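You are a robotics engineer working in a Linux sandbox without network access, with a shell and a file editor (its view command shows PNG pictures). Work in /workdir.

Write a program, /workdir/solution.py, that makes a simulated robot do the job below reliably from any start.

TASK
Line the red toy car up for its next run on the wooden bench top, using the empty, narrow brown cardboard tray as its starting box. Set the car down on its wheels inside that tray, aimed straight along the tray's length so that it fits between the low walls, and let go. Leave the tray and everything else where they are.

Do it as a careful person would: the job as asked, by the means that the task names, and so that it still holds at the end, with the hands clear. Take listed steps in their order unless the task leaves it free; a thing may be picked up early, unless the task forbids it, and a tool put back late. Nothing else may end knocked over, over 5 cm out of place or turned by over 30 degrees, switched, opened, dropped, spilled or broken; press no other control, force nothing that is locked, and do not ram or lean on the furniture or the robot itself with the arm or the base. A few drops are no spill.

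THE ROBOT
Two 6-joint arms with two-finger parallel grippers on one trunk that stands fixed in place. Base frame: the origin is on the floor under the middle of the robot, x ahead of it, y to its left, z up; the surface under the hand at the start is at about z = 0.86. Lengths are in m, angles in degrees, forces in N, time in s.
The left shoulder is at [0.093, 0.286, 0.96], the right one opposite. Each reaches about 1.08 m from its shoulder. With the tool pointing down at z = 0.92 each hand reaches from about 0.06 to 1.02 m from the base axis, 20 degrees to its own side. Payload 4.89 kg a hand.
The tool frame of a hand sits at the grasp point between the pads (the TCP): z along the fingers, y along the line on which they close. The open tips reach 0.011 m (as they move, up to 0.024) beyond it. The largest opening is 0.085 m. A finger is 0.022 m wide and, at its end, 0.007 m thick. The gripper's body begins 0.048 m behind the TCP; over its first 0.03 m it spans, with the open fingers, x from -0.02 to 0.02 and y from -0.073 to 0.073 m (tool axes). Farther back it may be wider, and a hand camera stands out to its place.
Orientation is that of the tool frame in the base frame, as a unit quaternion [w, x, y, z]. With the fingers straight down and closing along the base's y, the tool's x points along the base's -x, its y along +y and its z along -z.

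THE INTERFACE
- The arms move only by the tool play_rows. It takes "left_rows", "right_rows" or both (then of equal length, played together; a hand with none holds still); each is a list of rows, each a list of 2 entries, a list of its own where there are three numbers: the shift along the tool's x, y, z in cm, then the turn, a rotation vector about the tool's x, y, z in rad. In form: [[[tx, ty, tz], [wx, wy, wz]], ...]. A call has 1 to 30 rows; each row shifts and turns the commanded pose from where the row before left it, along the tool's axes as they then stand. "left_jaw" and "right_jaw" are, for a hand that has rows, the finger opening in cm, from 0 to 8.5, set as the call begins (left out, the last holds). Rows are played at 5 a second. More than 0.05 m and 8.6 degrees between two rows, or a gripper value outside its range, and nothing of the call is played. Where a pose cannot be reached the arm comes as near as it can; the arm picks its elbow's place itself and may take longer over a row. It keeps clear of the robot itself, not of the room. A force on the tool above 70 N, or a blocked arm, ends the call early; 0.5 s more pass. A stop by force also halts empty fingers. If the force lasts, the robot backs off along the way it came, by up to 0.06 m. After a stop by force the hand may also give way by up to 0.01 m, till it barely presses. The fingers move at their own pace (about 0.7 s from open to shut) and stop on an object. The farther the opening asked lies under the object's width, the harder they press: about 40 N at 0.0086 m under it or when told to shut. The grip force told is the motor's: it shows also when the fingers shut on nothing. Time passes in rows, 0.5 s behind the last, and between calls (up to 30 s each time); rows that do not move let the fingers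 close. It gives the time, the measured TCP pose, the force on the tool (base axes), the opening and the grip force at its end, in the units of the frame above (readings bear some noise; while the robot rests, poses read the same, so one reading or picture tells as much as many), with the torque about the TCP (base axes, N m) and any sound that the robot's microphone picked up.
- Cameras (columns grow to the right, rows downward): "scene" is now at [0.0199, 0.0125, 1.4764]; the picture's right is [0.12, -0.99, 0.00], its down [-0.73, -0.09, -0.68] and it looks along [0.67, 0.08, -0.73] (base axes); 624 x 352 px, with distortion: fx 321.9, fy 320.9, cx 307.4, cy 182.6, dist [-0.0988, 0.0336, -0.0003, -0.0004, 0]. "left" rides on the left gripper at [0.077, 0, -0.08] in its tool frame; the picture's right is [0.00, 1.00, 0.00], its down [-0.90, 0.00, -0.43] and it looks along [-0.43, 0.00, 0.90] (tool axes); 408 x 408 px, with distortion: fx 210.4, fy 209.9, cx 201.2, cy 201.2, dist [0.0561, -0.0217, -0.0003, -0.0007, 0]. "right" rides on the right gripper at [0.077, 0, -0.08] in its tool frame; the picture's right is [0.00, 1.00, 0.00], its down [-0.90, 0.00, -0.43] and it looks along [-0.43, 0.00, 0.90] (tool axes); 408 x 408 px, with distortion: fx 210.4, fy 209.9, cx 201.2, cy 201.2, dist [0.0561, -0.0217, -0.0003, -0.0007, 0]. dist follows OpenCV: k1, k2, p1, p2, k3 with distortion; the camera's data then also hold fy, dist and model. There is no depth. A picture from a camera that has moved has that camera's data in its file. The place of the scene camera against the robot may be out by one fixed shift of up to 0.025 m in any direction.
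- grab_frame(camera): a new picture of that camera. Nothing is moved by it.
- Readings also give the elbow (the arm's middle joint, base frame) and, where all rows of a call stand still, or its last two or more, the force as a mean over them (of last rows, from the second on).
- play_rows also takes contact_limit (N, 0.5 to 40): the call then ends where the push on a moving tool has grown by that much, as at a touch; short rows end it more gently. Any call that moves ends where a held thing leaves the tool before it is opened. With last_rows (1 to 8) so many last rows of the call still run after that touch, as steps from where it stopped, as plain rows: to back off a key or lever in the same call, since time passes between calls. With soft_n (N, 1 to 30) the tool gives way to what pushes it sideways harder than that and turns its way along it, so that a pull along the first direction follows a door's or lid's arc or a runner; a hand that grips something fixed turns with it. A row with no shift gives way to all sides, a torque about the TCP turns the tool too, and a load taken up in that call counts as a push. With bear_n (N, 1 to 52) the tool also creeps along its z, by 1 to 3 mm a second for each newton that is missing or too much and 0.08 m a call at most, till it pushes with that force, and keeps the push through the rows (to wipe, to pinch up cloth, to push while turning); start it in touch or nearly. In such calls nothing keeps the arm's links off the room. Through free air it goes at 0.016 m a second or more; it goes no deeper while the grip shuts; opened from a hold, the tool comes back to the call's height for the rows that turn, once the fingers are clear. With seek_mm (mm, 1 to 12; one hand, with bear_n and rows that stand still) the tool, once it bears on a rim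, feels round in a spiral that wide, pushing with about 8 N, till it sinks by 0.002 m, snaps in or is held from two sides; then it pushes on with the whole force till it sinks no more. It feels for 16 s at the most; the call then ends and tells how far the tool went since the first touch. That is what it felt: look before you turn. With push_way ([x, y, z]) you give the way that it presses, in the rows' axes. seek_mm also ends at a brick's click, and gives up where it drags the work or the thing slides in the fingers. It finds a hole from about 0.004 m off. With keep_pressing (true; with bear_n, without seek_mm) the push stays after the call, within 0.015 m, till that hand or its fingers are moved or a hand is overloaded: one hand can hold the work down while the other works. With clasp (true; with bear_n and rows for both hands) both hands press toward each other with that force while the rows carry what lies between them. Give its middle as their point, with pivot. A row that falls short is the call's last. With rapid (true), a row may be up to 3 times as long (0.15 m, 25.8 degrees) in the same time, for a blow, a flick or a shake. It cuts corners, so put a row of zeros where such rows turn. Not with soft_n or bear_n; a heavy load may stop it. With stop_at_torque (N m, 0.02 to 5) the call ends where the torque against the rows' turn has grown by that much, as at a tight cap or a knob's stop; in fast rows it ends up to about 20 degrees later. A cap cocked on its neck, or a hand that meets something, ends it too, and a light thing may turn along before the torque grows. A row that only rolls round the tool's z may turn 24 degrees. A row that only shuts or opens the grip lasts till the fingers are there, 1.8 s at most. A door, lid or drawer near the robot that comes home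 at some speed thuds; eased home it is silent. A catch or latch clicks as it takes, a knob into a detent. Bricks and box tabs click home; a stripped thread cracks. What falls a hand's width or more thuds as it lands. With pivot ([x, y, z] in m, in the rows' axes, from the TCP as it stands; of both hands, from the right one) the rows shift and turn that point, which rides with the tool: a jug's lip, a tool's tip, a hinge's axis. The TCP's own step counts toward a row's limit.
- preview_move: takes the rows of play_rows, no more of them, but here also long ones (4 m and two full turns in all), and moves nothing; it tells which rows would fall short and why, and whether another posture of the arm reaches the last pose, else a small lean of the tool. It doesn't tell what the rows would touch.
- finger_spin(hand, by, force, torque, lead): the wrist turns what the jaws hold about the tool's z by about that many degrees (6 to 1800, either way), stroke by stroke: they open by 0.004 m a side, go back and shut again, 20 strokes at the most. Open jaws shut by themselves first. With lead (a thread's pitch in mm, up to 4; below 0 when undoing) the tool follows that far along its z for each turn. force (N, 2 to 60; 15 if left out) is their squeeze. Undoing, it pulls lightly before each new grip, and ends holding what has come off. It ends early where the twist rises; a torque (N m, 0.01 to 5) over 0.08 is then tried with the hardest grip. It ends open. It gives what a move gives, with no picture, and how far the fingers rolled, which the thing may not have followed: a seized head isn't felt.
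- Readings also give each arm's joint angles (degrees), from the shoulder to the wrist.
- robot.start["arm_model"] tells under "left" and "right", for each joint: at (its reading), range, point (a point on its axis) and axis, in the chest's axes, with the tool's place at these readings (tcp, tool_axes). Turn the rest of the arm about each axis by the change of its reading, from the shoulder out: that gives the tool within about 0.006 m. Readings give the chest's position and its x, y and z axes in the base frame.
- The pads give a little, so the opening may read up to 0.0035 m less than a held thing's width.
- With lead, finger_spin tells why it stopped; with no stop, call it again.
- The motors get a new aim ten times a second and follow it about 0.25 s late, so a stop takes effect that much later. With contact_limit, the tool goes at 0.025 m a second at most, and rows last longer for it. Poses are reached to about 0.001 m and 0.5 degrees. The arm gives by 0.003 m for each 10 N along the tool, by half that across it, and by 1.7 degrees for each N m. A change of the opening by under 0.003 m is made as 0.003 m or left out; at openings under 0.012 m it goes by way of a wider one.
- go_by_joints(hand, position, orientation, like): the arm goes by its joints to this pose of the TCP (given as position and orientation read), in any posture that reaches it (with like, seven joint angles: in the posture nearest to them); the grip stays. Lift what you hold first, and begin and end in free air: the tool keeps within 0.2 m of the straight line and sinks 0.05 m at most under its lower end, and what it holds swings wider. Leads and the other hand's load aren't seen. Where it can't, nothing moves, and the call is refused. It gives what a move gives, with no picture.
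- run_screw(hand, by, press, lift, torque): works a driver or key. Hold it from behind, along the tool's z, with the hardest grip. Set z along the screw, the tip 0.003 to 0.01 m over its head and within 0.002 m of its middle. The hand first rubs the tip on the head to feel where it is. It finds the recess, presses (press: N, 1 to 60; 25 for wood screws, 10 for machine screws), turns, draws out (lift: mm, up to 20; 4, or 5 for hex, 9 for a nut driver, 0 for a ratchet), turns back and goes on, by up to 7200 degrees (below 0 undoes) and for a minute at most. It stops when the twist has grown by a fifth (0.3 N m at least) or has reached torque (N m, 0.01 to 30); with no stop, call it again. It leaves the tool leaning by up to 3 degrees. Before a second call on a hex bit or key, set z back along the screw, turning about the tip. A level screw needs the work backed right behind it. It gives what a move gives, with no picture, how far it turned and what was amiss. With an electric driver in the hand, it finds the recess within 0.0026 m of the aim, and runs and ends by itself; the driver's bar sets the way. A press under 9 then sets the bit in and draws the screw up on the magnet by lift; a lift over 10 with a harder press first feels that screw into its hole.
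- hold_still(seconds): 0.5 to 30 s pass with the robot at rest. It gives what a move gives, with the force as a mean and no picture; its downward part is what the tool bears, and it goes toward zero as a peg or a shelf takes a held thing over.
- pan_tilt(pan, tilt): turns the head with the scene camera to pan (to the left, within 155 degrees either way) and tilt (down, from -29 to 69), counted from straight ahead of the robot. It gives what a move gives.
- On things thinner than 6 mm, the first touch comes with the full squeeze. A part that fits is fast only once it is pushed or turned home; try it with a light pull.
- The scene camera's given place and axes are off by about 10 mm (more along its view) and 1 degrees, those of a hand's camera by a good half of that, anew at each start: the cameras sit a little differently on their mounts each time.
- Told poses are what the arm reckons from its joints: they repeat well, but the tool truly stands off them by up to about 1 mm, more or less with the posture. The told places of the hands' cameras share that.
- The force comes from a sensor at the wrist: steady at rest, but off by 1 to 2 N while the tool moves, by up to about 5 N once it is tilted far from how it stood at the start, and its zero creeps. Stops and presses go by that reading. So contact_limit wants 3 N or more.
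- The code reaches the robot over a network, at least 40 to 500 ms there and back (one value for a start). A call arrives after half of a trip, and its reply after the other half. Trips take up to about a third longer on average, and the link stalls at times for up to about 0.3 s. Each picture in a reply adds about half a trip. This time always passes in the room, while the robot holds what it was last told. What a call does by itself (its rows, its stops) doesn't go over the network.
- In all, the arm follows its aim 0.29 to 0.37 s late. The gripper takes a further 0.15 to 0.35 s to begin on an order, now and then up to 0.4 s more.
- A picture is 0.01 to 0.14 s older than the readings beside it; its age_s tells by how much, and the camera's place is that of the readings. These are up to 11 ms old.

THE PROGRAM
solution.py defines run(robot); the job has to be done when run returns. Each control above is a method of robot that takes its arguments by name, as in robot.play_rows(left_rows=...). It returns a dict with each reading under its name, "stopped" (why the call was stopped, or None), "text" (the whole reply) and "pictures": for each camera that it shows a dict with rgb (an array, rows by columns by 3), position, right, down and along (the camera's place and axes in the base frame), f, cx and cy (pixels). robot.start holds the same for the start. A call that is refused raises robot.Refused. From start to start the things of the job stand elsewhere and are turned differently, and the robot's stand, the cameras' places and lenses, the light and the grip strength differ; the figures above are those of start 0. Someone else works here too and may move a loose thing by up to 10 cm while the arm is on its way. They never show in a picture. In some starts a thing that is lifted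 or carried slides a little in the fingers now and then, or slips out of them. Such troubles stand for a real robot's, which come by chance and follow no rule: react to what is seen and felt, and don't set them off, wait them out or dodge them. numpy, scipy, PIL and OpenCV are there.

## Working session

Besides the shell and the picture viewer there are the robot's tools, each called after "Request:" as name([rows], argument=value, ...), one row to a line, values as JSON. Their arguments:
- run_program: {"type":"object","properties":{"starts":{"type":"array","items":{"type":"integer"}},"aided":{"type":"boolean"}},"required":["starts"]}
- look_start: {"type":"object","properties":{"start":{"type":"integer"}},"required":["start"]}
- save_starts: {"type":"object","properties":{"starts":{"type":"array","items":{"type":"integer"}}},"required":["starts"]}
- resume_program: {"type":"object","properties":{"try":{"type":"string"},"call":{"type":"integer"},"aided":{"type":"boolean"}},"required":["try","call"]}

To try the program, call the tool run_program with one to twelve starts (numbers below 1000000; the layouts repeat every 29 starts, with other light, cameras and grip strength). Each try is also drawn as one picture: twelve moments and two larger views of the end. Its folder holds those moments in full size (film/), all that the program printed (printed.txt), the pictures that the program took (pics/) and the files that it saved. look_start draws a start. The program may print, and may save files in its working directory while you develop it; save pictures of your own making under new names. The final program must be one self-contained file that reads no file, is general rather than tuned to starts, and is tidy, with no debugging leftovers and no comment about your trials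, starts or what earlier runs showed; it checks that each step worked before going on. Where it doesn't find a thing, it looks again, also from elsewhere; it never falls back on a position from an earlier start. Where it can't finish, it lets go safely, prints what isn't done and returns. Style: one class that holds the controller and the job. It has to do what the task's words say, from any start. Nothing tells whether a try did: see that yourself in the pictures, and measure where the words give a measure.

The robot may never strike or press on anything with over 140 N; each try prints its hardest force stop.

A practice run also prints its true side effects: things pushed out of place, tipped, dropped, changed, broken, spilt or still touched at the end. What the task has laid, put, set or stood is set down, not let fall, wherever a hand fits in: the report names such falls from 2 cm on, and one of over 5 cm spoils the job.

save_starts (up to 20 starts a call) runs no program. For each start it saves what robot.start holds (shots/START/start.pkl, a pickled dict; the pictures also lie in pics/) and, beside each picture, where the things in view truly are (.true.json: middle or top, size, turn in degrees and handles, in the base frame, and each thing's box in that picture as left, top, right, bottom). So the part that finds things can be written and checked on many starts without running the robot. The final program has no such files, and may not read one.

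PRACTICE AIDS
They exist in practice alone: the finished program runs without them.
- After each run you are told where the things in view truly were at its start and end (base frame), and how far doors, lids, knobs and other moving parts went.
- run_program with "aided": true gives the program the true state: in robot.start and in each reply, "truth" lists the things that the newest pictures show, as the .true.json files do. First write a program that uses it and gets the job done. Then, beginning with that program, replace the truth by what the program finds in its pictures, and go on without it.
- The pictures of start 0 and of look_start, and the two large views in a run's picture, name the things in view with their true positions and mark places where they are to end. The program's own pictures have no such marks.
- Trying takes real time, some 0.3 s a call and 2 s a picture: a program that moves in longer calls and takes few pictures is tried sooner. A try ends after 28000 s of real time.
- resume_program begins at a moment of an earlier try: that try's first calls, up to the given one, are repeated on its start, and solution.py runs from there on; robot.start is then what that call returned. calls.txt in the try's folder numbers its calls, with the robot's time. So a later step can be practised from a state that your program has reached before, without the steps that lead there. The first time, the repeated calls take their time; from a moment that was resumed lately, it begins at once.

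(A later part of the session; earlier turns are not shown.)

```bash
cd /workdir; cat runs/008_start9/trace.txt; cat runs/008_start9/printed.txt; echo; cat runs/008_start22/trace.txt; cat runs/008_start22/printed.txt; ls runs/008_start22
```

```text
       pic 0 scene TRUE toy car [0.939, -0.038, 0.891] -12.0 0 TRUE egg tray [0.803, 0.187, 0.864] 16.0 
   6.0 spot_car() car[ 0.9624 -0.0468  0.891 ] yaw -8.3 tilt 0.0 cost 5 ov 0.81
   6.0 plan_grip() plan right cost 28 [  0.954  -0.046   0.909 171.745 -25.      0.   ] -> 195
       pic 1 right TRUE toy car [0.939, -0.038, 0.891] -12.0 0 TRUE egg tray [0.803, 0.187, 0.864] 16.0 
  14.5 spot_car() None
  14.5 fit_tray(0.12, 60) tray[ 0.8048  0.1882 15.75  ] sc 1.000 merit 0.83 seen 1.00 clear 0.83
  14.5 plan_grip() plan right cost 14 [  0.954  -0.046   0.909 171.745 -25.      0.   ] -> 196
       pic 2 right TRUE toy car [0.939, -0.038, 0.891] -12.0 0 TRUE egg tray [0.803, 0.187, 0.864] 16.0 
  18.6 spot_car() car[ 0.9397 -0.0378  0.8906] yaw -11.6 tilt 0.0 cost 12 ov 0.91
  18.6 sight_car() 0.027955671934363706
  18.6 plan_grip() plan right cost 8 [  0.933  -0.036   0.908 168.37  -20.      0.   ] -> 196
       pic 3 right TRUE toy car [0.939, -0.038, 0.891] -12.0 0 TRUE egg tray [0.803, 0.187, 0.864] 16.0 
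  21.6 spot_car() car[ 0.9398 -0.0381  0.89  ] yaw -10.9 tilt 0.0 cost 28 ov 0.91
  21.6 sight_car() 0.0014293528587611517
       pic 4 right TRUE toy car [0.939, -0.038, 0.891] -12.0 0 TRUE egg tray [0.803, 0.187, 0.864] 16.0 
  26.5 refit_car() car[ 0.9404 -0.0375  0.8898] yaw -11.9 tilt 2.6 cost 20 ov 0.92
       pic 5 right TRUE toy car [0.939, -0.038, 0.937] -11.0 0 TRUE egg tray [0.803, 0.187, 0.864] 16.0 
  31.6 refit_car() car[ 0.9404 -0.0383  0.9357] yaw -10.5 tilt 1.0 cost 22 ov 0.92
  31.6 fit_tray(0.012, 3) tray[ 0.8044  0.1881 15.75  ] sc 1.000 merit 0.83 seen 1.00 clear 0.83
       pic 6 right TRUE toy car [0.861, 0.053, 0.938] 0.0 0 TRUE egg tray [0.803, 0.187, 0.864] 16.0 
  34.2 refit_car() car[0.8615 0.0537 0.9377] yaw 0.9 tilt 1.1 cost 20 ov 0.91
       pic 7 right TRUE toy car [0.808, 0.114, 0.936] 8.0 2 TRUE egg tray [0.803, 0.187, 0.864] 16.0 
  36.2 refit_car() car[0.8096 0.1144 0.935 ] yaw 8.6 tilt 0.3 cost 31 ov 0.91
       pic 8 right TRUE toy car [0.782, 0.144, 0.937] 12.0 2 TRUE egg tray [0.803, 0.187, 0.864] 16.0 
  37.9 refit_car() car[0.7837 0.1451 0.9367] yaw 12.3 tilt 0.2 cost 35 ov 0.90
       pic 9 right TRUE toy car [0.754, 0.174, 0.938] 16.0 2 TRUE egg tray [0.803, 0.187, 0.864] 16.0 
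  39.7 refit_car() car[0.756  0.1761 0.9379] yaw 15.2 tilt 0.3 cost 52 ov 0.88
  39.7 fit_tray(0.005, 1.5) tray[ 0.8063  0.1882 16.25  ] sc 0.985 merit 0.36 seen 0.45 clear 0.80
  39.7 fit_tray(0.13, 45) tray[ 0.8061  0.1882 16.25  ] sc 0.985 merit 0.36 seen 0.45 clear 0.80
  39.7 check_tray() True
       pic 10 right TRUE toy car [0.786, 0.183, 0.937] 16.0 2 TRUE egg tray [0.803, 0.187, 0.864] 16.0 
  41.9 refit_car() car[0.7885 0.1843 0.9362] yaw 15.6 tilt 0.8 cost 39 ov 0.89
       pic 11 right TRUE toy car [0.802, 0.187, 0.939] 16.0 2 TRUE egg tray [0.803, 0.187, 0.864] 16.0 
  43.3 refit_car() car[0.8047 0.1883 0.9382] yaw 15.8 tilt 0.8 cost 37 ov 0.89
  48.5 STOP stopped in row 13 (right hand): the force on the tool changed by as much as was asked; the
  48.5 touch_down() True
       pic 12 right TRUE toy car [0.802, 0.187, 0.896] 16.0 1 TRUE egg tray [0.803, 0.187, 0.864] 16.0 
  48.5 refit_car() car[0.8057 0.1894 0.8963] yaw 16.2 tilt 1.5 cost 48 ov 0.88
  48.5 fit_tray(0.005, 1.5) tray[ 0.8064  0.187  16.75  ] sc 0.985 merit 0.28 seen 0.46 clear 0.61
  48.5 fit_tray(0.13, 45) tray[ 0.8064  0.187  16.75  ] sc 0.985 merit 0.28 seen 0.46 clear 0.61
  48.5 check_tray() True
  54.3 let_go() None
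       pic 13 right TRUE toy car [0.803, 0.188, 0.895] 16.0 0 TRUE egg tray [0.803, 0.187, 0.864] 16.0 
  60.5 spot_car() car[0.801  0.1867 0.8919] yaw -165.5 tilt 0.0 cost 24 ov 0.91
  60.5 fit_tray(0.03, 9) tray[ 0.8033  0.1877 16.5   ] sc 1.015 merit 0.48 seen 0.65 clear 0.74
  60.5 is_parked() True
Done: the car stands on its wheels in the tray, along its length.

       pic 0 scene TRUE toy car [0.938, -0.025, 0.891] -89.0 0 TRUE egg tray [0.81, 0.16, 0.864] 144.0 
   6.1 spot_car() car[ 0.9807 -0.0239  0.891 ] yaw -70.7 tilt 0.0 cost 23 ov 0.65
   6.1 plan_grip() plan left cost 178 [  0.976  -0.01    0.908 109.271 -45.      0.   ] -> 145
       pic 1 left TRUE toy car [0.938, -0.025, 0.891] -89.0 0 TRUE egg tray [0.81, 0.16, 0.864] 144.0 
  12.8 spot_car() None
  12.8 fit_tray(0.12, 60) tray[  0.81     0.1612 144.    ] sc 1.000 merit 0.78 seen 1.00 clear 0.78
  12.8 plan_grip() plan left cost 136 [  0.976  -0.01    0.908 109.271 -45.      0.   ] -> 144
       pic 2 left TRUE toy car [0.938, -0.025, 0.891] -89.0 0 TRUE egg tray [0.81, 0.16, 0.864] 144.0 
  16.4 spot_car() car[ 0.9378 -0.0256  0.8874] yaw -89.3 tilt 0.0 cost 8 ov 0.89
  16.4 sight_car() 0.062497282398435654
  16.4 plan_grip() plan left cost 44 [  0.936  -0.014   0.905 100.703 -35.      0.   ] -> 144
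       pic 3 left TRUE toy car [0.938, -0.025, 0.891] -89.0 0 TRUE egg tray [0.81, 0.16, 0.864] 144.0 
  18.5 spot_car() car[ 0.9384 -0.025   0.8878] yaw -88.8 tilt 0.0 cost 11 ov 0.90
  18.5 sight_car() 0.0013777474107302698
  18.5 plan_grip() plan left cost 44 [  0.936  -0.013   0.905 101.154 -35.      0.   ] -> 144
       pic 4 left TRUE toy car [0.938, -0.025, 0.891] -89.0 0 TRUE egg tray [0.81, 0.16, 0.864] 144.0 
  20.4 spot_car() car[ 0.938  -0.0253  0.8887] yaw -89.4 tilt 0.0 cost 17 ov 0.88
  20.4 sight_car() 0.0015518305234258583
       pic 5 left TRUE toy car [0.938, -0.025, 0.891] -89.0 0 TRUE egg tray [0.81, 0.16, 0.864] 144.0 
  25.2 refit_car() car[ 0.9378 -0.0252  0.8882] yaw -89.6 tilt 0.6 cost 33 ov 0.86
       pic 6 left TRUE toy car [0.938, -0.025, 0.935] -79.0 1 TRUE egg tray [0.81, 0.16, 0.864] 144.0 
  30.3 refit_car() car[ 0.9383 -0.0256  0.9333] yaw -79.9 tilt 1.3 cost 48 ov 0.88
  30.3 fit_tray(0.012, 3) tray[  0.811    0.1605 144.    ] sc 0.990 merit 0.77 seen 1.00 clear 0.77
       pic 7 left TRUE toy car [0.89, 0.035, 0.936] -67.0 0 TRUE egg tray [0.81, 0.16, 0.864] 144.0 
  32.4 refit_car() car[0.8908 0.0352 0.9347] yaw -67.8 tilt 1.0 cost 41 ov 0.89
       pic 8 left TRUE toy car [0.866, 0.066, 0.937] -61.0 0 TRUE egg tray [0.81, 0.16, 0.864] 144.0 
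  34.0 refit_car() car[0.8667 0.0662 0.9352] yaw -60.4 tilt 1.2 cost 31 ov 0.91
       pic 9 left TRUE toy car [0.842, 0.096, 0.937] -55.0 0 TRUE egg tray [0.81, 0.16, 0.864] 144.0 
  35.5 refit_car() car[0.8429 0.0964 0.9354] yaw -54.5 tilt 1.2 cost 25 ov 0.91
       pic 10 left TRUE toy car [0.818, 0.128, 0.938] -49.0 0 TRUE egg tray [0.81, 0.16, 0.864] 144.0 
  37.1 refit_car() car[0.8191 0.1279 0.9364] yaw -47.9 tilt 1.2 cost 36 ov 0.91
       pic 11 left TRUE toy car [0.794, 0.159, 0.94] -43.0 0 TRUE egg tray [0.81, 0.16, 0.864] 144.0 
  38.7 refit_car() car[0.7956 0.1588 0.9379] yaw -42.2 tilt 1.4 cost 40 ov 0.90
       pic 12 left TRUE toy car [0.769, 0.19, 0.939] -36.0 0 TRUE egg tray [0.81, 0.16, 0.864] 144.0 
  40.3 refit_car() car[0.7707 0.1898 0.9378] yaw -35.9 tilt 0.9 cost 33 ov 0.91
  40.3 fit_tray(0.005, 1.5) tray[  0.8149   0.1577 144.25  ] sc 0.985 merit 0.27 seen 0.43 clear 0.63
  40.3 fit_tray(0.13, 45) tray[  0.8156   0.1574 144.25  ] sc 0.980 merit 0.27 seen 0.43 clear 0.63
  40.3 check_tray() True
       pic 13 left TRUE toy car [0.796, 0.17, 0.939] -37.0 0 TRUE egg tray [0.81, 0.16, 0.864] 144.0 
  42.5 refit_car() car[0.7976 0.17   0.9371] yaw -36.2 tilt 1.3 cost 35 ov 0.90
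       pic 14 left TRUE toy car [0.81, 0.161, 0.94] -37.0 0 TRUE egg tray [0.81, 0.16, 0.864] 144.0 
  43.8 refit_car() car[0.811  0.1612 0.9384] yaw -36.1 tilt 1.2 cost 39 ov 0.90
  49.1 STOP stopped in row 14 (left hand): the force on the tool changed by as much as was asked; the 
  49.1 touch_down() True
       pic 15 left TRUE toy car [0.81, 0.16, 0.895] -36.0 0 TRUE egg tray [0.81, 0.16, 0.864] 144.0 
  49.1 refit_car() car[0.8115 0.1601 0.8954] yaw -35.9 tilt 0.5 cost 80 ov 0.87
  49.1 fit_tray(0.005, 1.5) tray[  0.8112   0.1611 144.    ] sc 0.985 merit 0.19 seen 0.43 clear 0.44
  49.1 fit_tray(0.13, 45) tray[  0.8152   0.1528 148.    ] sc 1.005 merit 0.13 seen 0.48 clear 0.28
  49.1 check_tray() True
  55.0 let_go() None
       pic 16 left TRUE toy car [0.81, 0.16, 0.895] -36.0 0 TRUE egg tray [0.81, 0.16, 0.864] 144.0 
  56.7 spot_car() car[0.8109 0.1605 0.8981] yaw -35.8 tilt 0.0 cost 62 ov 0.88
  56.7 fit_tray(0.03, 9) tray[  0.8098   0.1609 144.    ] sc 1.000 merit 0.41 seen 0.54 clear 0.75
  56.7 is_parked() True
Done: the car stands on its wheels in the tray, along its length.
calls.txt
film
film.png
log.pkl
pics
printed.txt
solution.py
trace.txt
```

Request:
run_program(starts=[29,30,31,32,33,34,35,36,37,38,39,40], aided=true)

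```text
start 29: the program ran to its end; ended at 46 s after 36 calls; force stops 0; side effects: none; picture: runs/009_start29/film.png
truly, at the start (base frame, m): toy car middle [0.881, 0.127, 0.891], turned 59.0 degrees; egg tray top [0.808, 0.291, 0.864], turned 48.0 degrees; rubber duck middle [0.634, 0.059, 0.898], turned 135.0 degrees; sponge middle [0.646, -0.165, 0.876]; egg boiler start button middle [0.788, -0.149, 0.894], slid to -0.0 (shut 0.0, open 0.002); egg tray middle [0.808, 0.291, 0.871], turned 48.0 degrees; egg boiler lid middle [0.849, -0.227, 0.974], turned to -0.0 degrees (shut 0.0, open 105.0)
truly, at the end (base frame, m): toy car middle [0.808, 0.29, 0.895], turned 49.0 degrees; egg tray middle [0.808, 0.291, 0.871], turned 48.0 degrees; rubber duck middle [0.634, 0.059, 0.898], turned 135.0 degrees; kitchen scale middle [1.153, 0.417, 0.869], turned 135.0 degrees
truly, parts that move: egg boiler start button slides from 0 (shut) to 2 (open) mm: -0 at the start, -0 to -0 on the way, -0 at the end; egg boiler lid turns from 0 (shut) to 105 (open) degrees: -0 at the start, -0 to -0 on the way, -0 at the end; right bench top drawer slides from 0 (shut) to 520 (open) mm: 0 at the start, 0 to 0 on the way, 0 at the end; buckwheat dispenser crank turns from 0 (shut) to 360 (open) degrees: 0 at the start, 0 to 0 on the way, 0 at the end
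Done: the car stands on its wheels in the tray, along its length.

start 30: the program ran to its end; ended at 58 s after 40 calls; force stops 0; side effects: none; picture: runs/009_start30/film.png
truly, at the start (base frame, m): toy car middle [0.847, 0.014, 0.891], turned 72.0 degrees; egg tray top [0.706, 0.182, 0.864], turned 134.0 degrees; sponge middle [0.61, -0.2, 0.876]; rubber duck middle [0.559, 0.063, 0.898], turned 135.0 degrees; egg boiler start button middle [0.753, -0.185, 0.894], slid to -0.0 (shut 0.0, open 0.002); egg boiler lid middle [0.813, -0.262, 0.974], turned to -0.0 degrees (shut 0.0, open 105.0); egg boiler middle [0.813, -0.262, 0.897], turned -135.0 degrees; egg tray middle [0.706, 0.182, 0.871], turned 134.0 degrees
truly, at the end (base frame, m): toy car middle [0.706, 0.18, 0.895], turned 134.0 degrees; egg tray top [0.706, 0.182, 0.864], turned 134.0 degrees; egg tray middle [0.706, 0.182, 0.871], turned 134.0 degrees; rubber duck middle [0.559, 0.063, 0.898], turned 135.0 degrees; sponge middle [0.61, -0.2, 0.876]; right bench top drawer middle [0.727, -0.083, 0.704], slid to 0.0 (shut 0.0, open 0.52)
truly, parts that move: egg boiler start button slides from 0 (shut) to 2 (open) mm: -0 at the start, -0 to -0 on the way, -0 at the end; egg boiler lid turns from 0 (shut) to 105 (open) degrees: -0 at the start, -0 to -0 on the way, -0 at the end; right bench top drawer slides from 0 (shut) to 520 (open) mm: 0 at the start, 0 to 0 on the way, 0 at the end; buckwheat dispenser crank turns from 0 (shut) to 360 (open) degrees: 0 at the start, 0 to 0 on the way, 0 at the end
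Done: the car stands on its wheels in the tray, along its length.

start 31: the program ran to its end; ended at 52 s after 36 calls; force stops 0; side effects: none; picture: runs/009_start31/film.png
truly, at the start (base frame, m): toy car middle [0.959, -0.071, 0.891], turned 67.0 degrees; egg tray top [0.812, 0.144, 0.864], turned -129.0 degrees; sponge middle [0.61, -0.2, 0.876]; rubber duck middle [0.61, 0.012, 0.898], turned 135.0 degrees; egg boiler start button middle [0.753, -0.185, 0.894], slid to -0.0 (shut 0.0, open 0.002); egg boiler lid middle [0.813, -0.262, 0.974], turned to -0.0 degrees (shut 0.0, open 105.0); egg boiler middle [0.813, -0.262, 0.897], turned -135.0 degrees; egg tray middle [0.812, 0.144, 0.871], turned -129.0 degrees
truly, at the end (base frame, m): toy car middle [0.812, 0.143, 0.895], turned 51.0 degrees; egg tray top [0.812, 0.144, 0.864], turned -129.0 degrees; egg tray middle [0.812, 0.144, 0.871], turned -129.0 degrees; rubber duck middle [0.61, 0.012, 0.898], turned 135.0 degrees; egg boiler lid middle [0.813, -0.262, 0.974], turned to -0.0 degrees (shut 0.0, open 105.0); sponge middle [0.61, -0.2, 0.876]; right bench top drawer middle [0.727, -0.083, 0.704], slid to 0.0 (shut 0.0, open 0.52); lid middle [1.045, -0.182, 1.013], turned -135.0 degrees; egg boiler middle [0.813, -0.262, 0.897], turned -135.0 degrees; bottle of boiled water middle [1.045, -0.182, 0.939], turned -135.0 degrees; sugar cube middle [1.128, -0.083, 0.87], turned -140.0 degrees
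truly, parts that move: egg boiler start button slides from 0 (shut) to 2 (open) mm: -0 at the start, -0 to -0 on the way, -0 at the end; egg boiler lid turns from 0 (shut) to 105 (open) degrees: -0 at the start, -0 to -0 on the way, -0 at the end; right bench top drawer slides from 0 (shut) to 520 (open) mm: 0 at the start, 0 to 0 on the way, 0 at the end
Done: the car stands on its wheels in the tray, along its length.

start 32: the program ran to its end; ended at 48 s after 38 calls; force stops 0; side effects: none; picture: runs/009_start32/film.png
truly, at the start (base frame, m): toy car middle [0.849, 0.071, 0.891], turned 68.0 degrees; egg tray top [0.772, 0.189, 0.864], turned -135.0 degrees; sponge middle [0.61, -0.2, 0.876]; rubber duck middle [0.588, 0.034, 0.898], turned 135.0 degrees; egg boiler start button middle [0.753, -0.185, 0.894], slid to -0.0 (shut 0.0, open 0.002); egg boiler lid middle [0.813, -0.262, 0.974], turned to -0.0 degrees (shut 0.0, open 105.0); egg tray middle [0.772, 0.189, 0.871], turned -135.0 degrees; egg boiler middle [0.813, -0.262, 0.897], turned -135.0 degrees
truly, at the end (base frame, m): toy car middle [0.773, 0.191, 0.895], turned 46.0 degrees; egg tray middle [0.772, 0.189, 0.871], turned -135.0 degrees; rubber duck middle [0.588, 0.034, 0.898], turned 135.0 degrees; kitchen scale middle [1.117, 0.382, 0.869], turned 135.0 degrees; sponge middle [0.61, -0.2, 0.876]
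truly, parts that move: egg boiler start button slides from 0 (shut) to 2 (open) mm: -0 at the start, -0 to -0 on the way, -0 at the end; egg boiler lid turns from 0 (shut) to 105 (open) degrees: -0 at the start, -0 to -0 on the way, -0 at the end; right bench top drawer slides from 0 (shut) to 520 (open) mm: 0 at the start, 0 to 0 on the way, 0 at the end; kitchen scale tare button slides from 0 (shut) to 2 (open) mm: -0 at the start, -0 to -0 on the way, -0 at the end; buckwheat dispenser crank turns from 0 (shut) to 360 (open) degrees: 0 at the start, 0 to 0 on the way, 0 at the end
Done: the car stands on its wheels in the tray, along its length.

start 33: the program ran to its end; ended at 57 s after 42 calls; force stops 0; side effects: none; picture: runs/009_start33/film.png
truly, at the start (base frame, m): toy car middle [0.919, 0.185, 0.891], turned -176.0 degrees; egg tray top [0.839, 0.308, 0.864], turned -133.0 degrees; sponge middle [0.575, -0.165, 0.876]; egg boiler start button middle [0.718, -0.149, 0.894], slid to -0.0 (shut 0.0, open 0.002); rubber duck middle [0.719, 0.111, 0.898], turned 135.0 degrees; egg boiler lid middle [0.778, -0.227, 0.974], turned to -0.0 degrees (shut 0.0, open 105.0); egg tray middle [0.839, 0.308, 0.871], turned -133.0 degrees
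truly, at the end (base frame, m): toy car middle [0.84, 0.307, 0.895], turned -133.0 degrees; egg tray middle [0.839, 0.308, 0.871], turned -133.0 degrees; kitchen scale middle [1.082, 0.417, 0.869], turned 135.0 degrees; rubber duck middle [0.719, 0.111, 0.898], turned 135.0 degrees; china bowl middle [1.194, 0.206, 0.888], turned 135.0 degrees; buckwheat dispenser crank middle [1.219, 0.126, 1.065], turned to 0.0 degrees (shut 0.0, open 360.0); faceted glass middle [1.278, 0.362, 0.909], turned 135.0 degrees; sponge middle [0.575, -0.165, 0.876]
truly, parts that move: egg boiler start button slides from 0 (shut) to 2 (open) mm: -0 at the start, -0 to -0 on the way, -0 at the end; egg boiler lid turns from 0 (shut) to 105 (open) degrees: -0 at the start, -0 to -0 on the way, -0 at the end; buckwheat dispenser crank turns from 0 (shut) to 360 (open) degrees: 0 at the start, 0 to 0 on the way, 0 at the end; kitchen scale tare button slides from 0 (shut) to 2 (open) mm: -0 at the start, -0 to -0 on the way, -0 at the end; right bench top drawer slides from 0 (shut) to 520 (open) mm: 0 at the start, 0 to 0 on the way, 0 at the end
Done: the car stands on its wheels in the tray, along its length.

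start 34: the program ran to its end; ended at 112 s after 66 calls; force stops 0; side effects: none; picture: runs/009_start34/film.png
truly, at the start (base frame, m): toy car middle [0.87, 0.013, 0.891], turned 154.0 degrees; egg tray top [0.756, 0.163, 0.864], turned 81.0 degrees; sponge middle [0.61, -0.2, 0.876]; egg boiler lid middle [0.813, -0.262, 0.974], turned to -0.0 degrees (shut 0.0, open 105.0); egg boiler start button middle [0.753, -0.185, 0.894], slid to -0.0 (shut 0.0, open 0.002); rubber duck middle [0.566, 0.057, 0.898], turned 135.0 degrees; egg boiler middle [0.813, -0.262, 0.897], turned -135.0 degrees; egg tray middle [0.756, 0.163, 0.871], turned 81.0 degrees
truly, at the end (base frame, m): toy car middle [0.756, 0.163, 0.895], turned 81.0 degrees; egg tray top [0.756, 0.163, 0.864], turned 81.0 degrees; egg tray middle [0.756, 0.163, 0.871], turned 81.0 degrees; rubber duck middle [0.566, 0.057, 0.898], turned 135.0 degrees; kitchen scale middle [1.117, 0.382, 0.869], turned 135.0 degrees; sponge middle [0.61, -0.2, 0.876]; right bench top drawer middle [0.727, -0.083, 0.704], slid to 0.0 (shut 0.0, open 0.52)
truly, parts that move: egg boiler lid turns from 0 (shut) to 105 (open) degrees: -0 at the start, -0 to -0 on the way, -0 at the end; egg boiler start button slides from 0 (shut) to 2 (open) mm: -0 at the start, -0 to -0 on the way, -0 at the end; right bench top drawer slides from 0 (shut) to 520 (open) mm: 0 at the start, 0 to 0 on the way, 0 at the end
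Setback: the car slipped out of the fingers
Done: the car stands on its wheels in the tray, along its length.

start 35: the program ran to its end; ended at 49 s after 32 calls; force stops 0; side effects: none; picture: runs/009_start35/film.png
truly, at the start (base frame, m): toy car middle [0.984, -0.013, 0.891], turned 17.0 degrees; egg tray top [0.876, 0.112, 0.864], turned 25.0 degrees; sponge middle [0.61, -0.2, 0.876]; rubber duck middle [0.689, -0.067, 0.898], turned 135.0 degrees; egg boiler start button middle [0.753, -0.185, 0.894], slid to -0.0 (shut 0.0, open 0.002); egg boiler lid middle [0.813, -0.262, 0.974], turned to -0.0 degrees (shut 0.0, open 105.0); egg boiler middle [0.813, -0.262, 0.897], turned -135.0 degrees; egg tray middle [0.876, 0.112, 0.871], turned 25.0 degrees
truly, at the end (base frame, m): toy car middle [0.879, 0.115, 0.895], turned 26.0 degrees; egg tray top [0.876, 0.112, 0.864], turned 25.0 degrees; egg tray middle [0.876, 0.112, 0.871], turned 25.0 degrees; rubber duck middle [0.689, -0.067, 0.898], turned 135.0 degrees; lid middle [1.045, -0.182, 1.013], turned -135.0 degrees; egg boiler lid middle [0.813, -0.262, 0.974], turned to -0.0 degrees (shut 0.0, open 105.0); bottle of boiled water middle [1.045, -0.182, 0.939], turned -135.0 degrees; egg boiler middle [0.813, -0.262, 0.897], turned -135.0 degrees; sugar cube middle [1.128, -0.083, 0.87], turned -140.0 degrees; right bench top drawer middle [0.727, -0.083, 0.704], slid to 0.0 (shut 0.0, open 0.52); sugar cube middle [1.148, -0.062, 0.87], turned -135.0 degrees; sponge middle [0.61, -0.2, 0.876]; sugar cube middle [1.168, -0.039, 0.87], turned -139.0 degrees; sugar cube middle [1.146, -0.1, 0.87], turned -134.0 degrees; sugar cube middle [1.166, -0.078, 0.87], turned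 -133.0 degrees; sugar cube middle [1.191, -0.02, 0.87], turned -129.0 degrees
truly, parts that move: egg boiler start button slides from 0 (shut) to 2 (open) mm: -0 at the start, -0 to -0 on the way, -0 at the end; egg boiler lid turns from 0 (shut) to 105 (open) degrees: -0 at the start, -0 to -0 on the way, -0 at the end; right bench top drawer slides from 0 (shut) to 520 (open) mm: 0 at the start, 0 to 0 on the way, 0 at the end; buckwheat dispenser crank turns from 0 (shut) to 360 (open) degrees: 0 at the start, 0 to 0 on the way, 0 at the end
Done: the car stands on its wheels in the tray, along its length.

start 36: the program ran to its end; ended at 54 s after 46 calls; force stops 0; side effects: none; picture: runs/009_start36/film.png
truly, at the start (base frame, m): toy car middle [0.812, 0.06, 0.891], turned 3.0 degrees; egg tray top [0.676, 0.228, 0.864], turned 133.0 degrees; egg tray middle [0.676, 0.228, 0.871], turned 133.0 degrees; sponge middle [0.575, -0.165, 0.876]; rubber duck middle [0.534, 0.088, 0.898], turned 135.0 degrees; egg boiler start button middle [0.718, -0.149, 0.894], slid to -0.0 (shut 0.0, open 0.002); egg boiler lid middle [0.778, -0.227, 0.974], turned to -0.0 degrees (shut 0.0, open 105.0)
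truly, at the end (base frame, m): toy car middle [0.68, 0.224, 0.895], turned -47.0 degrees; egg tray top [0.676, 0.227, 0.864], turned 133.0 degrees; egg tray middle [0.676, 0.227, 0.871], turned 133.0 degrees; rubber duck middle [0.534, 0.088, 0.898], turned 135.0 degrees; right bench top drawer middle [0.691, -0.048, 0.704], slid to 0.0 (shut 0.0, open 0.52); sponge middle [0.575, -0.165, 0.876]
truly, parts that move: egg boiler start button slides from 0 (shut) to 2 (open) mm: -0 at the start, -0 to -0 on the way, -0 at the end; egg boiler lid turns from 0 (shut) to 105 (open) degrees: -0 at the start, -0 to -0 on the way, -0 at the end; right bench top drawer slides from 0 (shut) to 520 (open) mm: 0 at the start, 0 to 0 on the way, 0 at the end
Setback: the car slipped out of the fingers
Done: the car stands on its wheels in the tray, along its length.

start 37: the program ran to its end; ended at 50 s after 46 calls; force stops 0; side effects: none; picture: runs/009_start37/film.png
truly, at the start (base frame, m): toy car middle [0.842, 0.07, 0.891], turned 14.0 degrees; egg tray top [0.715, 0.228, 0.864], turned 73.0 degrees; rubber duck middle [0.559, 0.063, 0.898], turned 135.0 degrees; sponge middle [0.61, -0.2, 0.876]; egg tray middle [0.715, 0.228, 0.871], turned 73.0 degrees; egg boiler start button middle [0.753, -0.185, 0.894], slid to -0.0 (shut 0.0, open 0.002); egg boiler lid middle [0.813, -0.262, 0.974], turned to -0.0 degrees (shut 0.0, open 105.0)
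truly, at the end (base frame, m): toy car middle [0.715, 0.229, 0.895], turned 74.0 degrees; egg tray top [0.715, 0.228, 0.864], turned 73.0 degrees; egg tray middle [0.715, 0.228, 0.871], turned 73.0 degrees; rubber duck middle [0.559, 0.063, 0.898], turned 135.0 degrees; sponge middle [0.61, -0.2, 0.876]; kitchen scale middle [1.117, 0.382, 0.869], turned 135.0 degrees
truly, parts that move: egg boiler start button slides from 0 (shut) to 2 (open) mm: -0 at the start, -0 to -0 on the way, -0 at the end; egg boiler lid turns from 0 (shut) to 105 (open) degrees: -0 at the start, -0 to -0 on the way, -0 at the end; right bench top drawer slides from 0 (shut) to 520 (open) mm: 0 at the start, 0 to 0 on the way, 0 at the end
Done: the car stands on its wheels in the tray, along its length.

start 38: the program ran to its end; ended at 62 s after 36 calls; force stops 0; side effects: none; picture: runs/009_start38/film.png
truly, at the start (base frame, m): toy car middle [0.939, -0.038, 0.891], turned -12.0 degrees; egg tray top [0.803, 0.187, 0.864], turned 16.0 degrees; sponge middle [0.61, -0.2, 0.876]; egg boiler start button middle [0.753, -0.185, 0.894], slid to -0.0 (shut 0.0, open 0.002); rubber duck middle [0.6, 0.023, 0.898], turned 135.0 degrees; egg boiler lid middle [0.813, -0.262, 0.974], turned to -0.0 degrees (shut 0.0, open 105.0); egg boiler middle [0.813, -0.262, 0.897], turned -135.0 degrees
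truly, at the end (base frame, m): toy car middle [0.803, 0.187, 0.895], turned 15.0 degrees; egg tray top [0.803, 0.187, 0.864], turned 16.0 degrees; egg tray middle [0.803, 0.187, 0.871], turned 16.0 degrees; rubber duck middle [0.6, 0.023, 0.898], turned 135.0 degrees; right bench top drawer middle [0.727, -0.083, 0.704], slid to 0.0 (shut 0.0, open 0.52); egg boiler lid middle [0.813, -0.262, 0.974], turned to -0.0 degrees (shut 0.0, open 105.0)
truly, parts that move: egg boiler start button slides from 0 (shut) to 2 (open) mm: -0 at the start, -0 to -0 on the way, -0 at the end; egg boiler lid turns from 0 (shut) to 105 (open) degrees: -0 at the start, -0 to -0 on the way, -0 at the end; right bench top drawer slides from 0 (shut) to 520 (open) mm: 0 at the start, 0 to 0 on the way, 0 at the end
Done: the car stands on its wheels in the tray, along its length.

start 39: the program ran to its end; ended at 57 s after 39 calls; force stops 0; side effects: none; picture: runs/009_start39/film.png
truly, at the start (base frame, m): toy car middle [0.798, 0.001, 0.891], turned 48.0 degrees; egg tray top [0.668, 0.231, 0.864], turned -172.0 degrees; sponge middle [0.575, -0.165, 0.876]; egg boiler lid middle [0.778, -0.227, 0.974], turned to -0.0 degrees (shut 0.0, open 105.0); egg boiler start button middle [0.718, -0.149, 0.894], slid to -0.0 (shut 0.0, open 0.002); egg tray middle [0.668, 0.231, 0.871], turned -172.0 degrees; rubber duck middle [0.594, 0.028, 0.898], turned 135.0 degrees; egg boiler middle [0.778, -0.226, 0.897], turned -135.0 degrees
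truly, at the end (base frame, m): toy car middle [0.668, 0.232, 0.895], turned 8.0 degrees; egg tray middle [0.668, 0.231, 0.871], turned -172.0 degrees; rubber duck middle [0.594, 0.028, 0.898], turned 135.0 degrees; right bench top drawer middle [0.691, -0.048, 0.704], slid to 0.0 (shut 0.0, open 0.52); sponge middle [0.575, -0.165, 0.876]
truly, parts that move: egg boiler lid turns from 0 (shut) to 105 (open) degrees: -0 at the start, -0 to -0 on the way, -0 at the end; egg boiler start button slides from 0 (shut) to 2 (open) mm: -0 at the start, -0 to -0 on the way, -0 at the end; right bench top drawer slides from 0 (shut) to 520 (open) mm: 0 at the start, 0 to 0 on the way, 0 at the end
Done: the car stands on its wheels in the tray, along its length.

start 40: the program ran to its end; ended at 53 s after 36 calls; force stops 0; side effects: none; picture: runs/009_start40/film.png
truly, at the start (base frame, m): toy car middle [0.952, -0.098, 0.891], turned 169.0 degrees; egg tray top [0.858, 0.045, 0.864], turned -114.0 degrees; sponge middle [0.61, -0.2, 0.876]; egg boiler start button middle [0.753, -0.185, 0.894], slid to -0.0 (shut 0.0, open 0.002); rubber duck middle [0.699, -0.077, 0.898], turned 135.0 degrees; egg boiler lid middle [0.813, -0.262, 0.974], turned to -0.0 degrees (shut 0.0, open 105.0); egg boiler middle [0.813, -0.262, 0.897], turned -135.0 degrees
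truly, at the end (base frame, m): toy car middle [0.857, 0.046, 0.895], turned -113.0 degrees; egg tray top [0.858, 0.045, 0.864], turned -114.0 degrees; egg tray middle [0.858, 0.045, 0.871], turned -114.0 degrees; rubber duck middle [0.699, -0.077, 0.898], turned 135.0 degrees; egg boiler start button middle [0.753, -0.185, 0.894], slid to -0.0 (shut 0.0, open 0.002); lid middle [1.045, -0.182, 1.013], turned -135.0 degrees; egg boiler lid middle [0.813, -0.262, 0.974], turned to -0.0 degrees (shut 0.0, open 105.0); bottle of boiled water middle [1.045, -0.182, 0.939], turned -135.0 degrees; egg boiler middle [0.813, -0.262, 0.897], turned -135.0 degrees; sponge middle [0.61, -0.2, 0.876]; right bench top drawer middle [0.727, -0.083, 0.704], slid to 0.0 (shut 0.0, open 0.52); sugar cube middle [1.166, -0.078, 0.87], turned -133.0 degrees; sugar box middle [1.179, -0.076, 0.87], turned -135.0 degrees; buckwheat dispenser crank middle [1.254, 0.09, 1.065], turned to 0.0 degrees (shut 0.0, open 360.0); china bowl middle [1.229, 0.171, 0.888], turned 135.0 degrees
truly, parts that move: egg boiler start button slides from 0 (shut) to 2 (open) mm: -0 at the start, -0 to -0 on the way, -0 at the end; egg boiler lid turns from 0 (shut) to 105 (open) degrees: -0 at the start, -0 to -0 on the way, -0 at the end; right bench top drawer slides from 0 (shut) to 520 (open) mm: 0 at the start, 0 to 0 on the way, 0 at the end; buckwheat dispenser crank turns from 0 (shut) to 360 (open) degrees: 0 at the start, 0 to 0 on the way, 0 at the end
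Done: the car stands on its wheels in the tray, along its length.
```

```bash
cd /workdir; cut -c1-150 runs/009_start34/trace.txt; echo; cut -c1-150 runs/009_start36/trace.txt | tail -32
```

```text
       pic 0 scene TRUE toy car [0.87, 0.013, 0.891] 154.0 0 TRUE egg tray [0.756, 0.163, 0.864] 81.0 
   5.5 spot_car() car[0.9345 0.0103 0.891 ] yaw 159.6 tilt 0.0 cost 11 ov 0.77
   5.5 plan_grip() plan left cost 162 [  0.927   0.01    0.908 179.595 -20.      0.   ] -> 260
       pic 1 left TRUE toy car [0.87, 0.013, 0.891] 154.0 0 TRUE egg tray [0.756, 0.163, 0.864] 81.0 
  11.2 spot_car() car[0.8705 0.0125 0.8885] yaw 154.4 tilt 0.0 cost 51 ov 0.55
  11.2 fit_tray(0.12, 60) tray[ 0.7561  0.1653 81.5   ] sc 1.005 merit 0.64 seen 1.00 clear 0.64
  11.2 plan_grip() plan left cost 170 [  0.929   0.015   0.908 139.595 -20.      0.   ] -> 82
       pic 2 left TRUE toy car [0.87, 0.013, 0.891] 154.0 0 TRUE egg tray [0.756, 0.163, 0.864] 81.0 
  19.3 spot_car() car[0.8706 0.0069 0.8881] yaw 153.8 tilt 0.0 cost 8 ov 0.93
  19.3 fit_tray(0.12, 60) tray[ 0.7563  0.1617 81.25  ] sc 1.005 merit 0.76 seen 1.00 clear 0.76
  19.3 plan_grip() plan left cost 108 [  0.928   0.013   0.908 339.595  20.      0.   ] -> 261
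       pic 3 left TRUE toy car [0.87, 0.013, 0.891] 154.0 0 TRUE egg tray [0.756, 0.163, 0.864] 81.0 
  24.9 spot_car() car[0.8678 0.013  0.8904] yaw 154.5 tilt 0.0 cost 8 ov 0.93
  24.9 sight_car() 0.07212548240784258
  24.9 plan_grip() plan left cost -2 [  0.866   0.014   0.906 334.492   5.      0.   ] -> 261
       pic 4 left TRUE toy car [0.87, 0.013, 0.891] 154.0 0 TRUE egg tray [0.756, 0.163, 0.864] 81.0 
  28.1 spot_car() car[0.8681 0.0134 0.8902] yaw 155.1 tilt 0.0 cost 7 ov 0.92
  28.1 sight_car() 0.001132878617866236
  28.1 plan_grip() plan left cost -2 [  0.866   0.014   0.906 335.052   5.      0.   ] -> 261
       pic 5 left TRUE toy car [0.87, 0.013, 0.891] 154.0 0 TRUE egg tray [0.756, 0.163, 0.864] 81.0 
  30.3 spot_car() car[0.869  0.013  0.8902] yaw 154.7 tilt 0.0 cost 11 ov 0.94
  30.3 sight_car() 0.0013903419173823988
       pic 6 left TRUE toy car [0.87, 0.013, 0.891] 154.0 0 TRUE egg tray [0.756, 0.163, 0.864] 81.0 
  36.1 refit_car() car[0.8699 0.0135 0.8916] yaw 155.1 tilt 3.8 cost 20 ov 0.92
       pic 7 left TRUE toy car [0.871, 0.012, 0.937] 154.0 0 TRUE egg tray [0.756, 0.163, 0.864] 81.0 
  40.7 refit_car() car[0.8691 0.0124 0.9377] yaw 154.0 tilt 2.9 cost 41 ov 0.88
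  40.7 fit_tray(0.012, 3) tray[ 0.7558  0.1611 81.25  ] sc 1.005 merit 0.76 seen 1.00 clear 0.76
  42.8 STOP stopped in row 4 (left hand): the held thing left the tool; the commanded pose is now the 
  48.1 let_go() None
       pic 8 scene TRUE toy car [0.857, 0.032, 0.891] 159.0 0 TRUE egg tray [0.756, 0.163, 0.864] 81.0 
  54.6 spot_car() car[0.9194 0.0299 0.891 ] yaw 163.8 tilt 0.0 cost 13 ov 0.79
  54.6 plan_grip() plan left cost 22 [  0.914   0.031   0.908 343.804  15.      0.   ] -> 261
       pic 9 left TRUE toy car [0.857, 0.032, 0.891] 159.0 0 TRUE egg tray [0.756, 0.163, 0.864] 81.0 
  59.1 spot_car() None
  59.1 fit_tray(0.12, 60) tray[ 0.7565  0.1651 81.25  ] sc 1.005 merit 0.79 seen 1.00 clear 0.79
  59.1 spot_car() None
  59.1 is_parked() False
  59.1 plan_grip() plan left cost 21 [  0.914   0.031   0.908 343.804  15.      0.   ] -> 261
       pic 10 left TRUE toy car [0.857, 0.032, 0.891] 159.0 0 TRUE egg tray [0.756, 0.163, 0.864] 81.0 
  66.1 spot_car() car[0.8546 0.031  0.8896] yaw 159.8 tilt 0.0 cost 12 ov 0.93
  66.1 sight_car() 0.06904670367974211
  66.1 plan_grip() plan left cost -9 [  0.855   0.031   0.905 339.777   0.      0.   ] -> 261
       pic 11 left TRUE toy car [0.857, 0.032, 0.891] 159.0 0 TRUE egg tray [0.756, 0.163, 0.864] 81.0 
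  68.4 spot_car() car[0.8561 0.0312 0.888 ] yaw 159.7 tilt 0.0 cost 5 ov 0.93
  68.4 sight_car() 0.002282903817898599
  68.4 plan_grip() plan left cost -9 [  0.856   0.031   0.903 339.652   0.      0.   ] -> 261
       pic 12 left TRUE toy car [0.857, 0.032, 0.891] 159.0 0 TRUE egg tray [0.756, 0.163, 0.864] 81.0 
  70.7 spot_car() car[0.856  0.0312 0.8906] yaw 159.6 tilt 0.0 cost 11 ov 0.93
  70.7 sight_car() 0.0026512345610497277
       pic 13 left TRUE toy car [0.857, 0.032, 0.891] 159.0 0 TRUE egg tray [0.756, 0.163, 0.864] 81.0 
  75.5 refit_car() car[0.8569 0.0314 0.8917] yaw 160.2 tilt 2.0 cost 28 ov 0.91
       pic 14 left TRUE toy car [0.856, 0.033, 0.937] 159.0 0 TRUE egg tray [0.756, 0.163, 0.864] 81.0 
  80.3 refit_car() car[0.8552 0.0322 0.9386] yaw 159.4 tilt 3.8 cost 36 ov 0.89
  80.3 fit_tray(0.012, 3) tray[ 0.7564  0.1647 81.25  ] sc 1.005 merit 0.78 seen 1.00 clear 0.78
       pic 15 left TRUE toy car [0.818, 0.061, 0.937] 131.0 0 TRUE egg tray [0.756, 0.163, 0.864] 81.0 
  82.8 refit_car() car[0.817  0.0612 0.9318] yaw 131.2 tilt 5.1 cost 44 ov 0.91
       pic 16 left TRUE toy car [0.818, 0.061, 0.945] 131.0 0 TRUE egg tray [0.756, 0.163, 0.864] 81.0 
  84.2 refit_car() car[0.8173 0.0613 0.9444] yaw 131.7 tilt 1.2 cost 51 ov 0.86
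       pic 17 left TRUE toy car [0.795, 0.08, 0.943] 114.0 0 TRUE egg tray [0.756, 0.163, 0.864] 81.0 
  86.0 refit_car() car[0.7948 0.08   0.9441] yaw 115.7 tilt 0.4 cost 46 ov 0.88
       pic 18 left TRUE toy car [0.78, 0.091, 0.941] 103.0 0 TRUE egg tray [0.756, 0.163, 0.864] 81.0 
  87.6 refit_car() car[0.7803 0.0924 0.9436] yaw 104.9 tilt 0.4 cost 37 ov 0.85
       pic 19 left TRUE toy car [0.764, 0.103, 0.939] 92.0 0 TRUE egg tray [0.756, 0.163, 0.864] 81.0 
  89.2 refit_car() car[0.7648 0.1042 0.9406] yaw 93.8 tilt 1.5 cost 28 ov 0.85
       pic 20 left TRUE toy car [0.749, 0.114, 0.936] 80.0 0 TRUE egg tray [0.756, 0.163, 0.864] 81.0 
  90.8 refit_car() car[0.7504 0.1149 0.9376] yaw 81.7 tilt 3.2 cost 31 ov 0.84
  90.8 fit_tray(0.005, 1.5) tray[ 0.756   0.1647 81.25  ] sc 1.000 merit 0.24 seen 0.33 clear 0.71
  90.8 fit_tray(0.13, 45) tray[ 0.756   0.1647 81.25  ] sc 1.000 merit 0.24 seen 0.33 clear 0.71
  90.8 check_tray() True
       pic 21 left TRUE toy car [0.754, 0.147, 0.937] 81.0 0 TRUE egg tray [0.756, 0.163, 0.864] 81.0 
  93.0 refit_car() car[0.7548 0.1486 0.9389] yaw 81.9 tilt 5.2 cost 37 ov 0.84
       pic 22 left TRUE toy car [0.756, 0.163, 0.939] 81.0 0 TRUE egg tray [0.756, 0.163, 0.864] 81.0 
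  94.4 refit_car() car[0.7571 0.1641 0.9405] yaw 82.1 tilt 5.2 cost 33 ov 0.84
  99.2 STOP stopped in row 12 (left hand): the force on the tool changed by as much as was asked; the 
  99.2 touch_down() True
       pic 23 left TRUE toy car [0.756, 0.163, 0.895] 81.0 0 TRUE egg tray [0.756, 0.163, 0.864] 81.0 
  99.2 refit_car() car[0.7568 0.165  0.8968] yaw 81.8 tilt 5.1 cost 16 ov 0.87
  99.2 fit_tray(0.005, 1.5) tray[ 0.755   0.1619 81.5   ] sc 1.030 merit 0.23 seen 0.40 clear 0.59
  99.2 fit_tray(0.13, 45) tray[ 0.7552  0.1616 81.75  ] sc 1.030 merit 0.23 seen 0.39 clear 0.59
  99.2 check_tray() True
 105.3 let_go() None
       pic 24 left TRUE toy car [0.756, 0.163, 0.895] 81.0 0 TRUE egg tray [0.756, 0.163, 0.864] 81.0 
 111.4 spot_car() car[0.7563 0.1599 0.898 ] yaw 81.4 tilt 0.0 cost 11 ov 0.91
 111.4 fit_tray(0.03, 9) tray[ 0.7561  0.1603 81.5   ] sc 1.005 merit 0.45 seen 0.66 clear 0.68
 111.4 is_parked() True

  29.5 refit_car() car[0.766  0.1208 0.939 ] yaw -17.9 tilt 2.1 cost 32 ov 0.93
       pic 9 left TRUE toy car [0.755, 0.134, 0.94] -24.0 1 TRUE egg tray [0.676, 0.228, 0.864] 133.0 
  30.5 refit_car() car[0.7543 0.1362 0.9384] yaw -23.2 tilt 2.1 cost 38 ov 0.92
       pic 10 left TRUE toy car [0.743, 0.148, 0.94] -30.0 1 TRUE egg tray [0.676, 0.228, 0.864] 133.0 
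  31.5 refit_car() car[0.7427 0.1499 0.9386] yaw -29.3 tilt 2.3 cost 37 ov 0.93
       pic 11 left TRUE toy car [0.732, 0.163, 0.941] -36.0 1 TRUE egg tray [0.676, 0.228, 0.864] 133.0 
  32.5 refit_car() car[0.7319 0.1652 0.939 ] yaw -35.0 tilt 2.2 cost 51 ov 0.92
       pic 12 left TRUE toy car [0.721, 0.177, 0.94] -41.0 1 TRUE egg tray [0.676, 0.228, 0.864] 133.0 
  33.5 refit_car() car[0.72   0.1789 0.9373] yaw -41.1 tilt 2.2 cost 46 ov 0.93
       pic 13 left TRUE toy car [0.708, 0.192, 0.941] -47.0 0 TRUE egg tray [0.676, 0.228, 0.864] 133.0 
  34.5 refit_car() car[0.7076 0.1938 0.9396] yaw -46.4 tilt 1.3 cost 51 ov 0.91
  34.5 fit_tray(0.005, 1.5) tray[  0.6747   0.2307 133.25  ] sc 1.000 merit 0.26 seen 0.32 clear 0.79
  34.5 fit_tray(0.13, 45) tray[  0.6744   0.2304 132.75  ] sc 1.000 merit 0.25 seen 0.31 clear 0.81
  34.5 check_tray() True
       pic 14 left TRUE toy car [0.686, 0.217, 0.94] -47.0 1 TRUE egg tray [0.676, 0.228, 0.864] 133.0 
  36.3 refit_car() car[0.6856 0.2187 0.9381] yaw -46.1 tilt 1.7 cost 51 ov 0.91
       pic 15 left TRUE toy car [0.676, 0.229, 0.941] -47.0 1 TRUE egg tray [0.676, 0.228, 0.864] 133.0 
  37.5 refit_car() car[0.6746 0.2302 0.9377] yaw -47.0 tilt 2.8 cost 48 ov 0.92
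  42.1 let_go() None
       pic 16 scene TRUE toy car [0.68, 0.224, 0.895] -47.0 0 TRUE egg tray [0.676, 0.227, 0.864] 133.0 
  46.0 spot_car() car[0.6844 0.2131 0.891 ] yaw -51.6 tilt 0.0 cost 28 ov 0.72
  46.0 plan_grip() plan left cost -14 [  0.684   0.213   0.906 128.378   0.      0.   ] -> 133
       pic 17 left TRUE toy car [0.68, 0.224, 0.895] -47.0 0 TRUE egg tray [0.676, 0.227, 0.864] 133.0 
  50.9 spot_car() car[0.6821 0.2252 0.8987] yaw -47.2 tilt 0.0 cost 59 ov 0.88
  50.9 fit_tray(0.12, 60) tray[  0.6774   0.2289 132.75  ] sc 1.000 merit 0.38 seen 0.56 clear 0.69
  50.9 plan_grip() plan left cost -14 [  0.684   0.213   0.906 128.378   0.      0.   ] -> 133
       pic 18 left TRUE toy car [0.68, 0.224, 0.895] -47.0 0 TRUE egg tray [0.676, 0.227, 0.864] 133.0 
  53.5 spot_car() car[0.6812 0.2248 0.8965] yaw -47.2 tilt 0.0 cost 21 ov 0.91
  53.5 fit_tray(0.12, 60) tray[  0.6772   0.2292 132.5   ] sc 1.010 merit 0.48 seen 0.67 clear 0.71
  53.5 spot_car() car[0.6812 0.2248 0.8965] yaw -47.2 tilt 0.0 cost 21 ov 0.91
  53.5 fit_tray(0.03, 9) tray[  0.6772   0.2292 132.5   ] sc 1.010 merit 0.48 seen 0.67 clear 0.71
  53.5 is_parked() True
```

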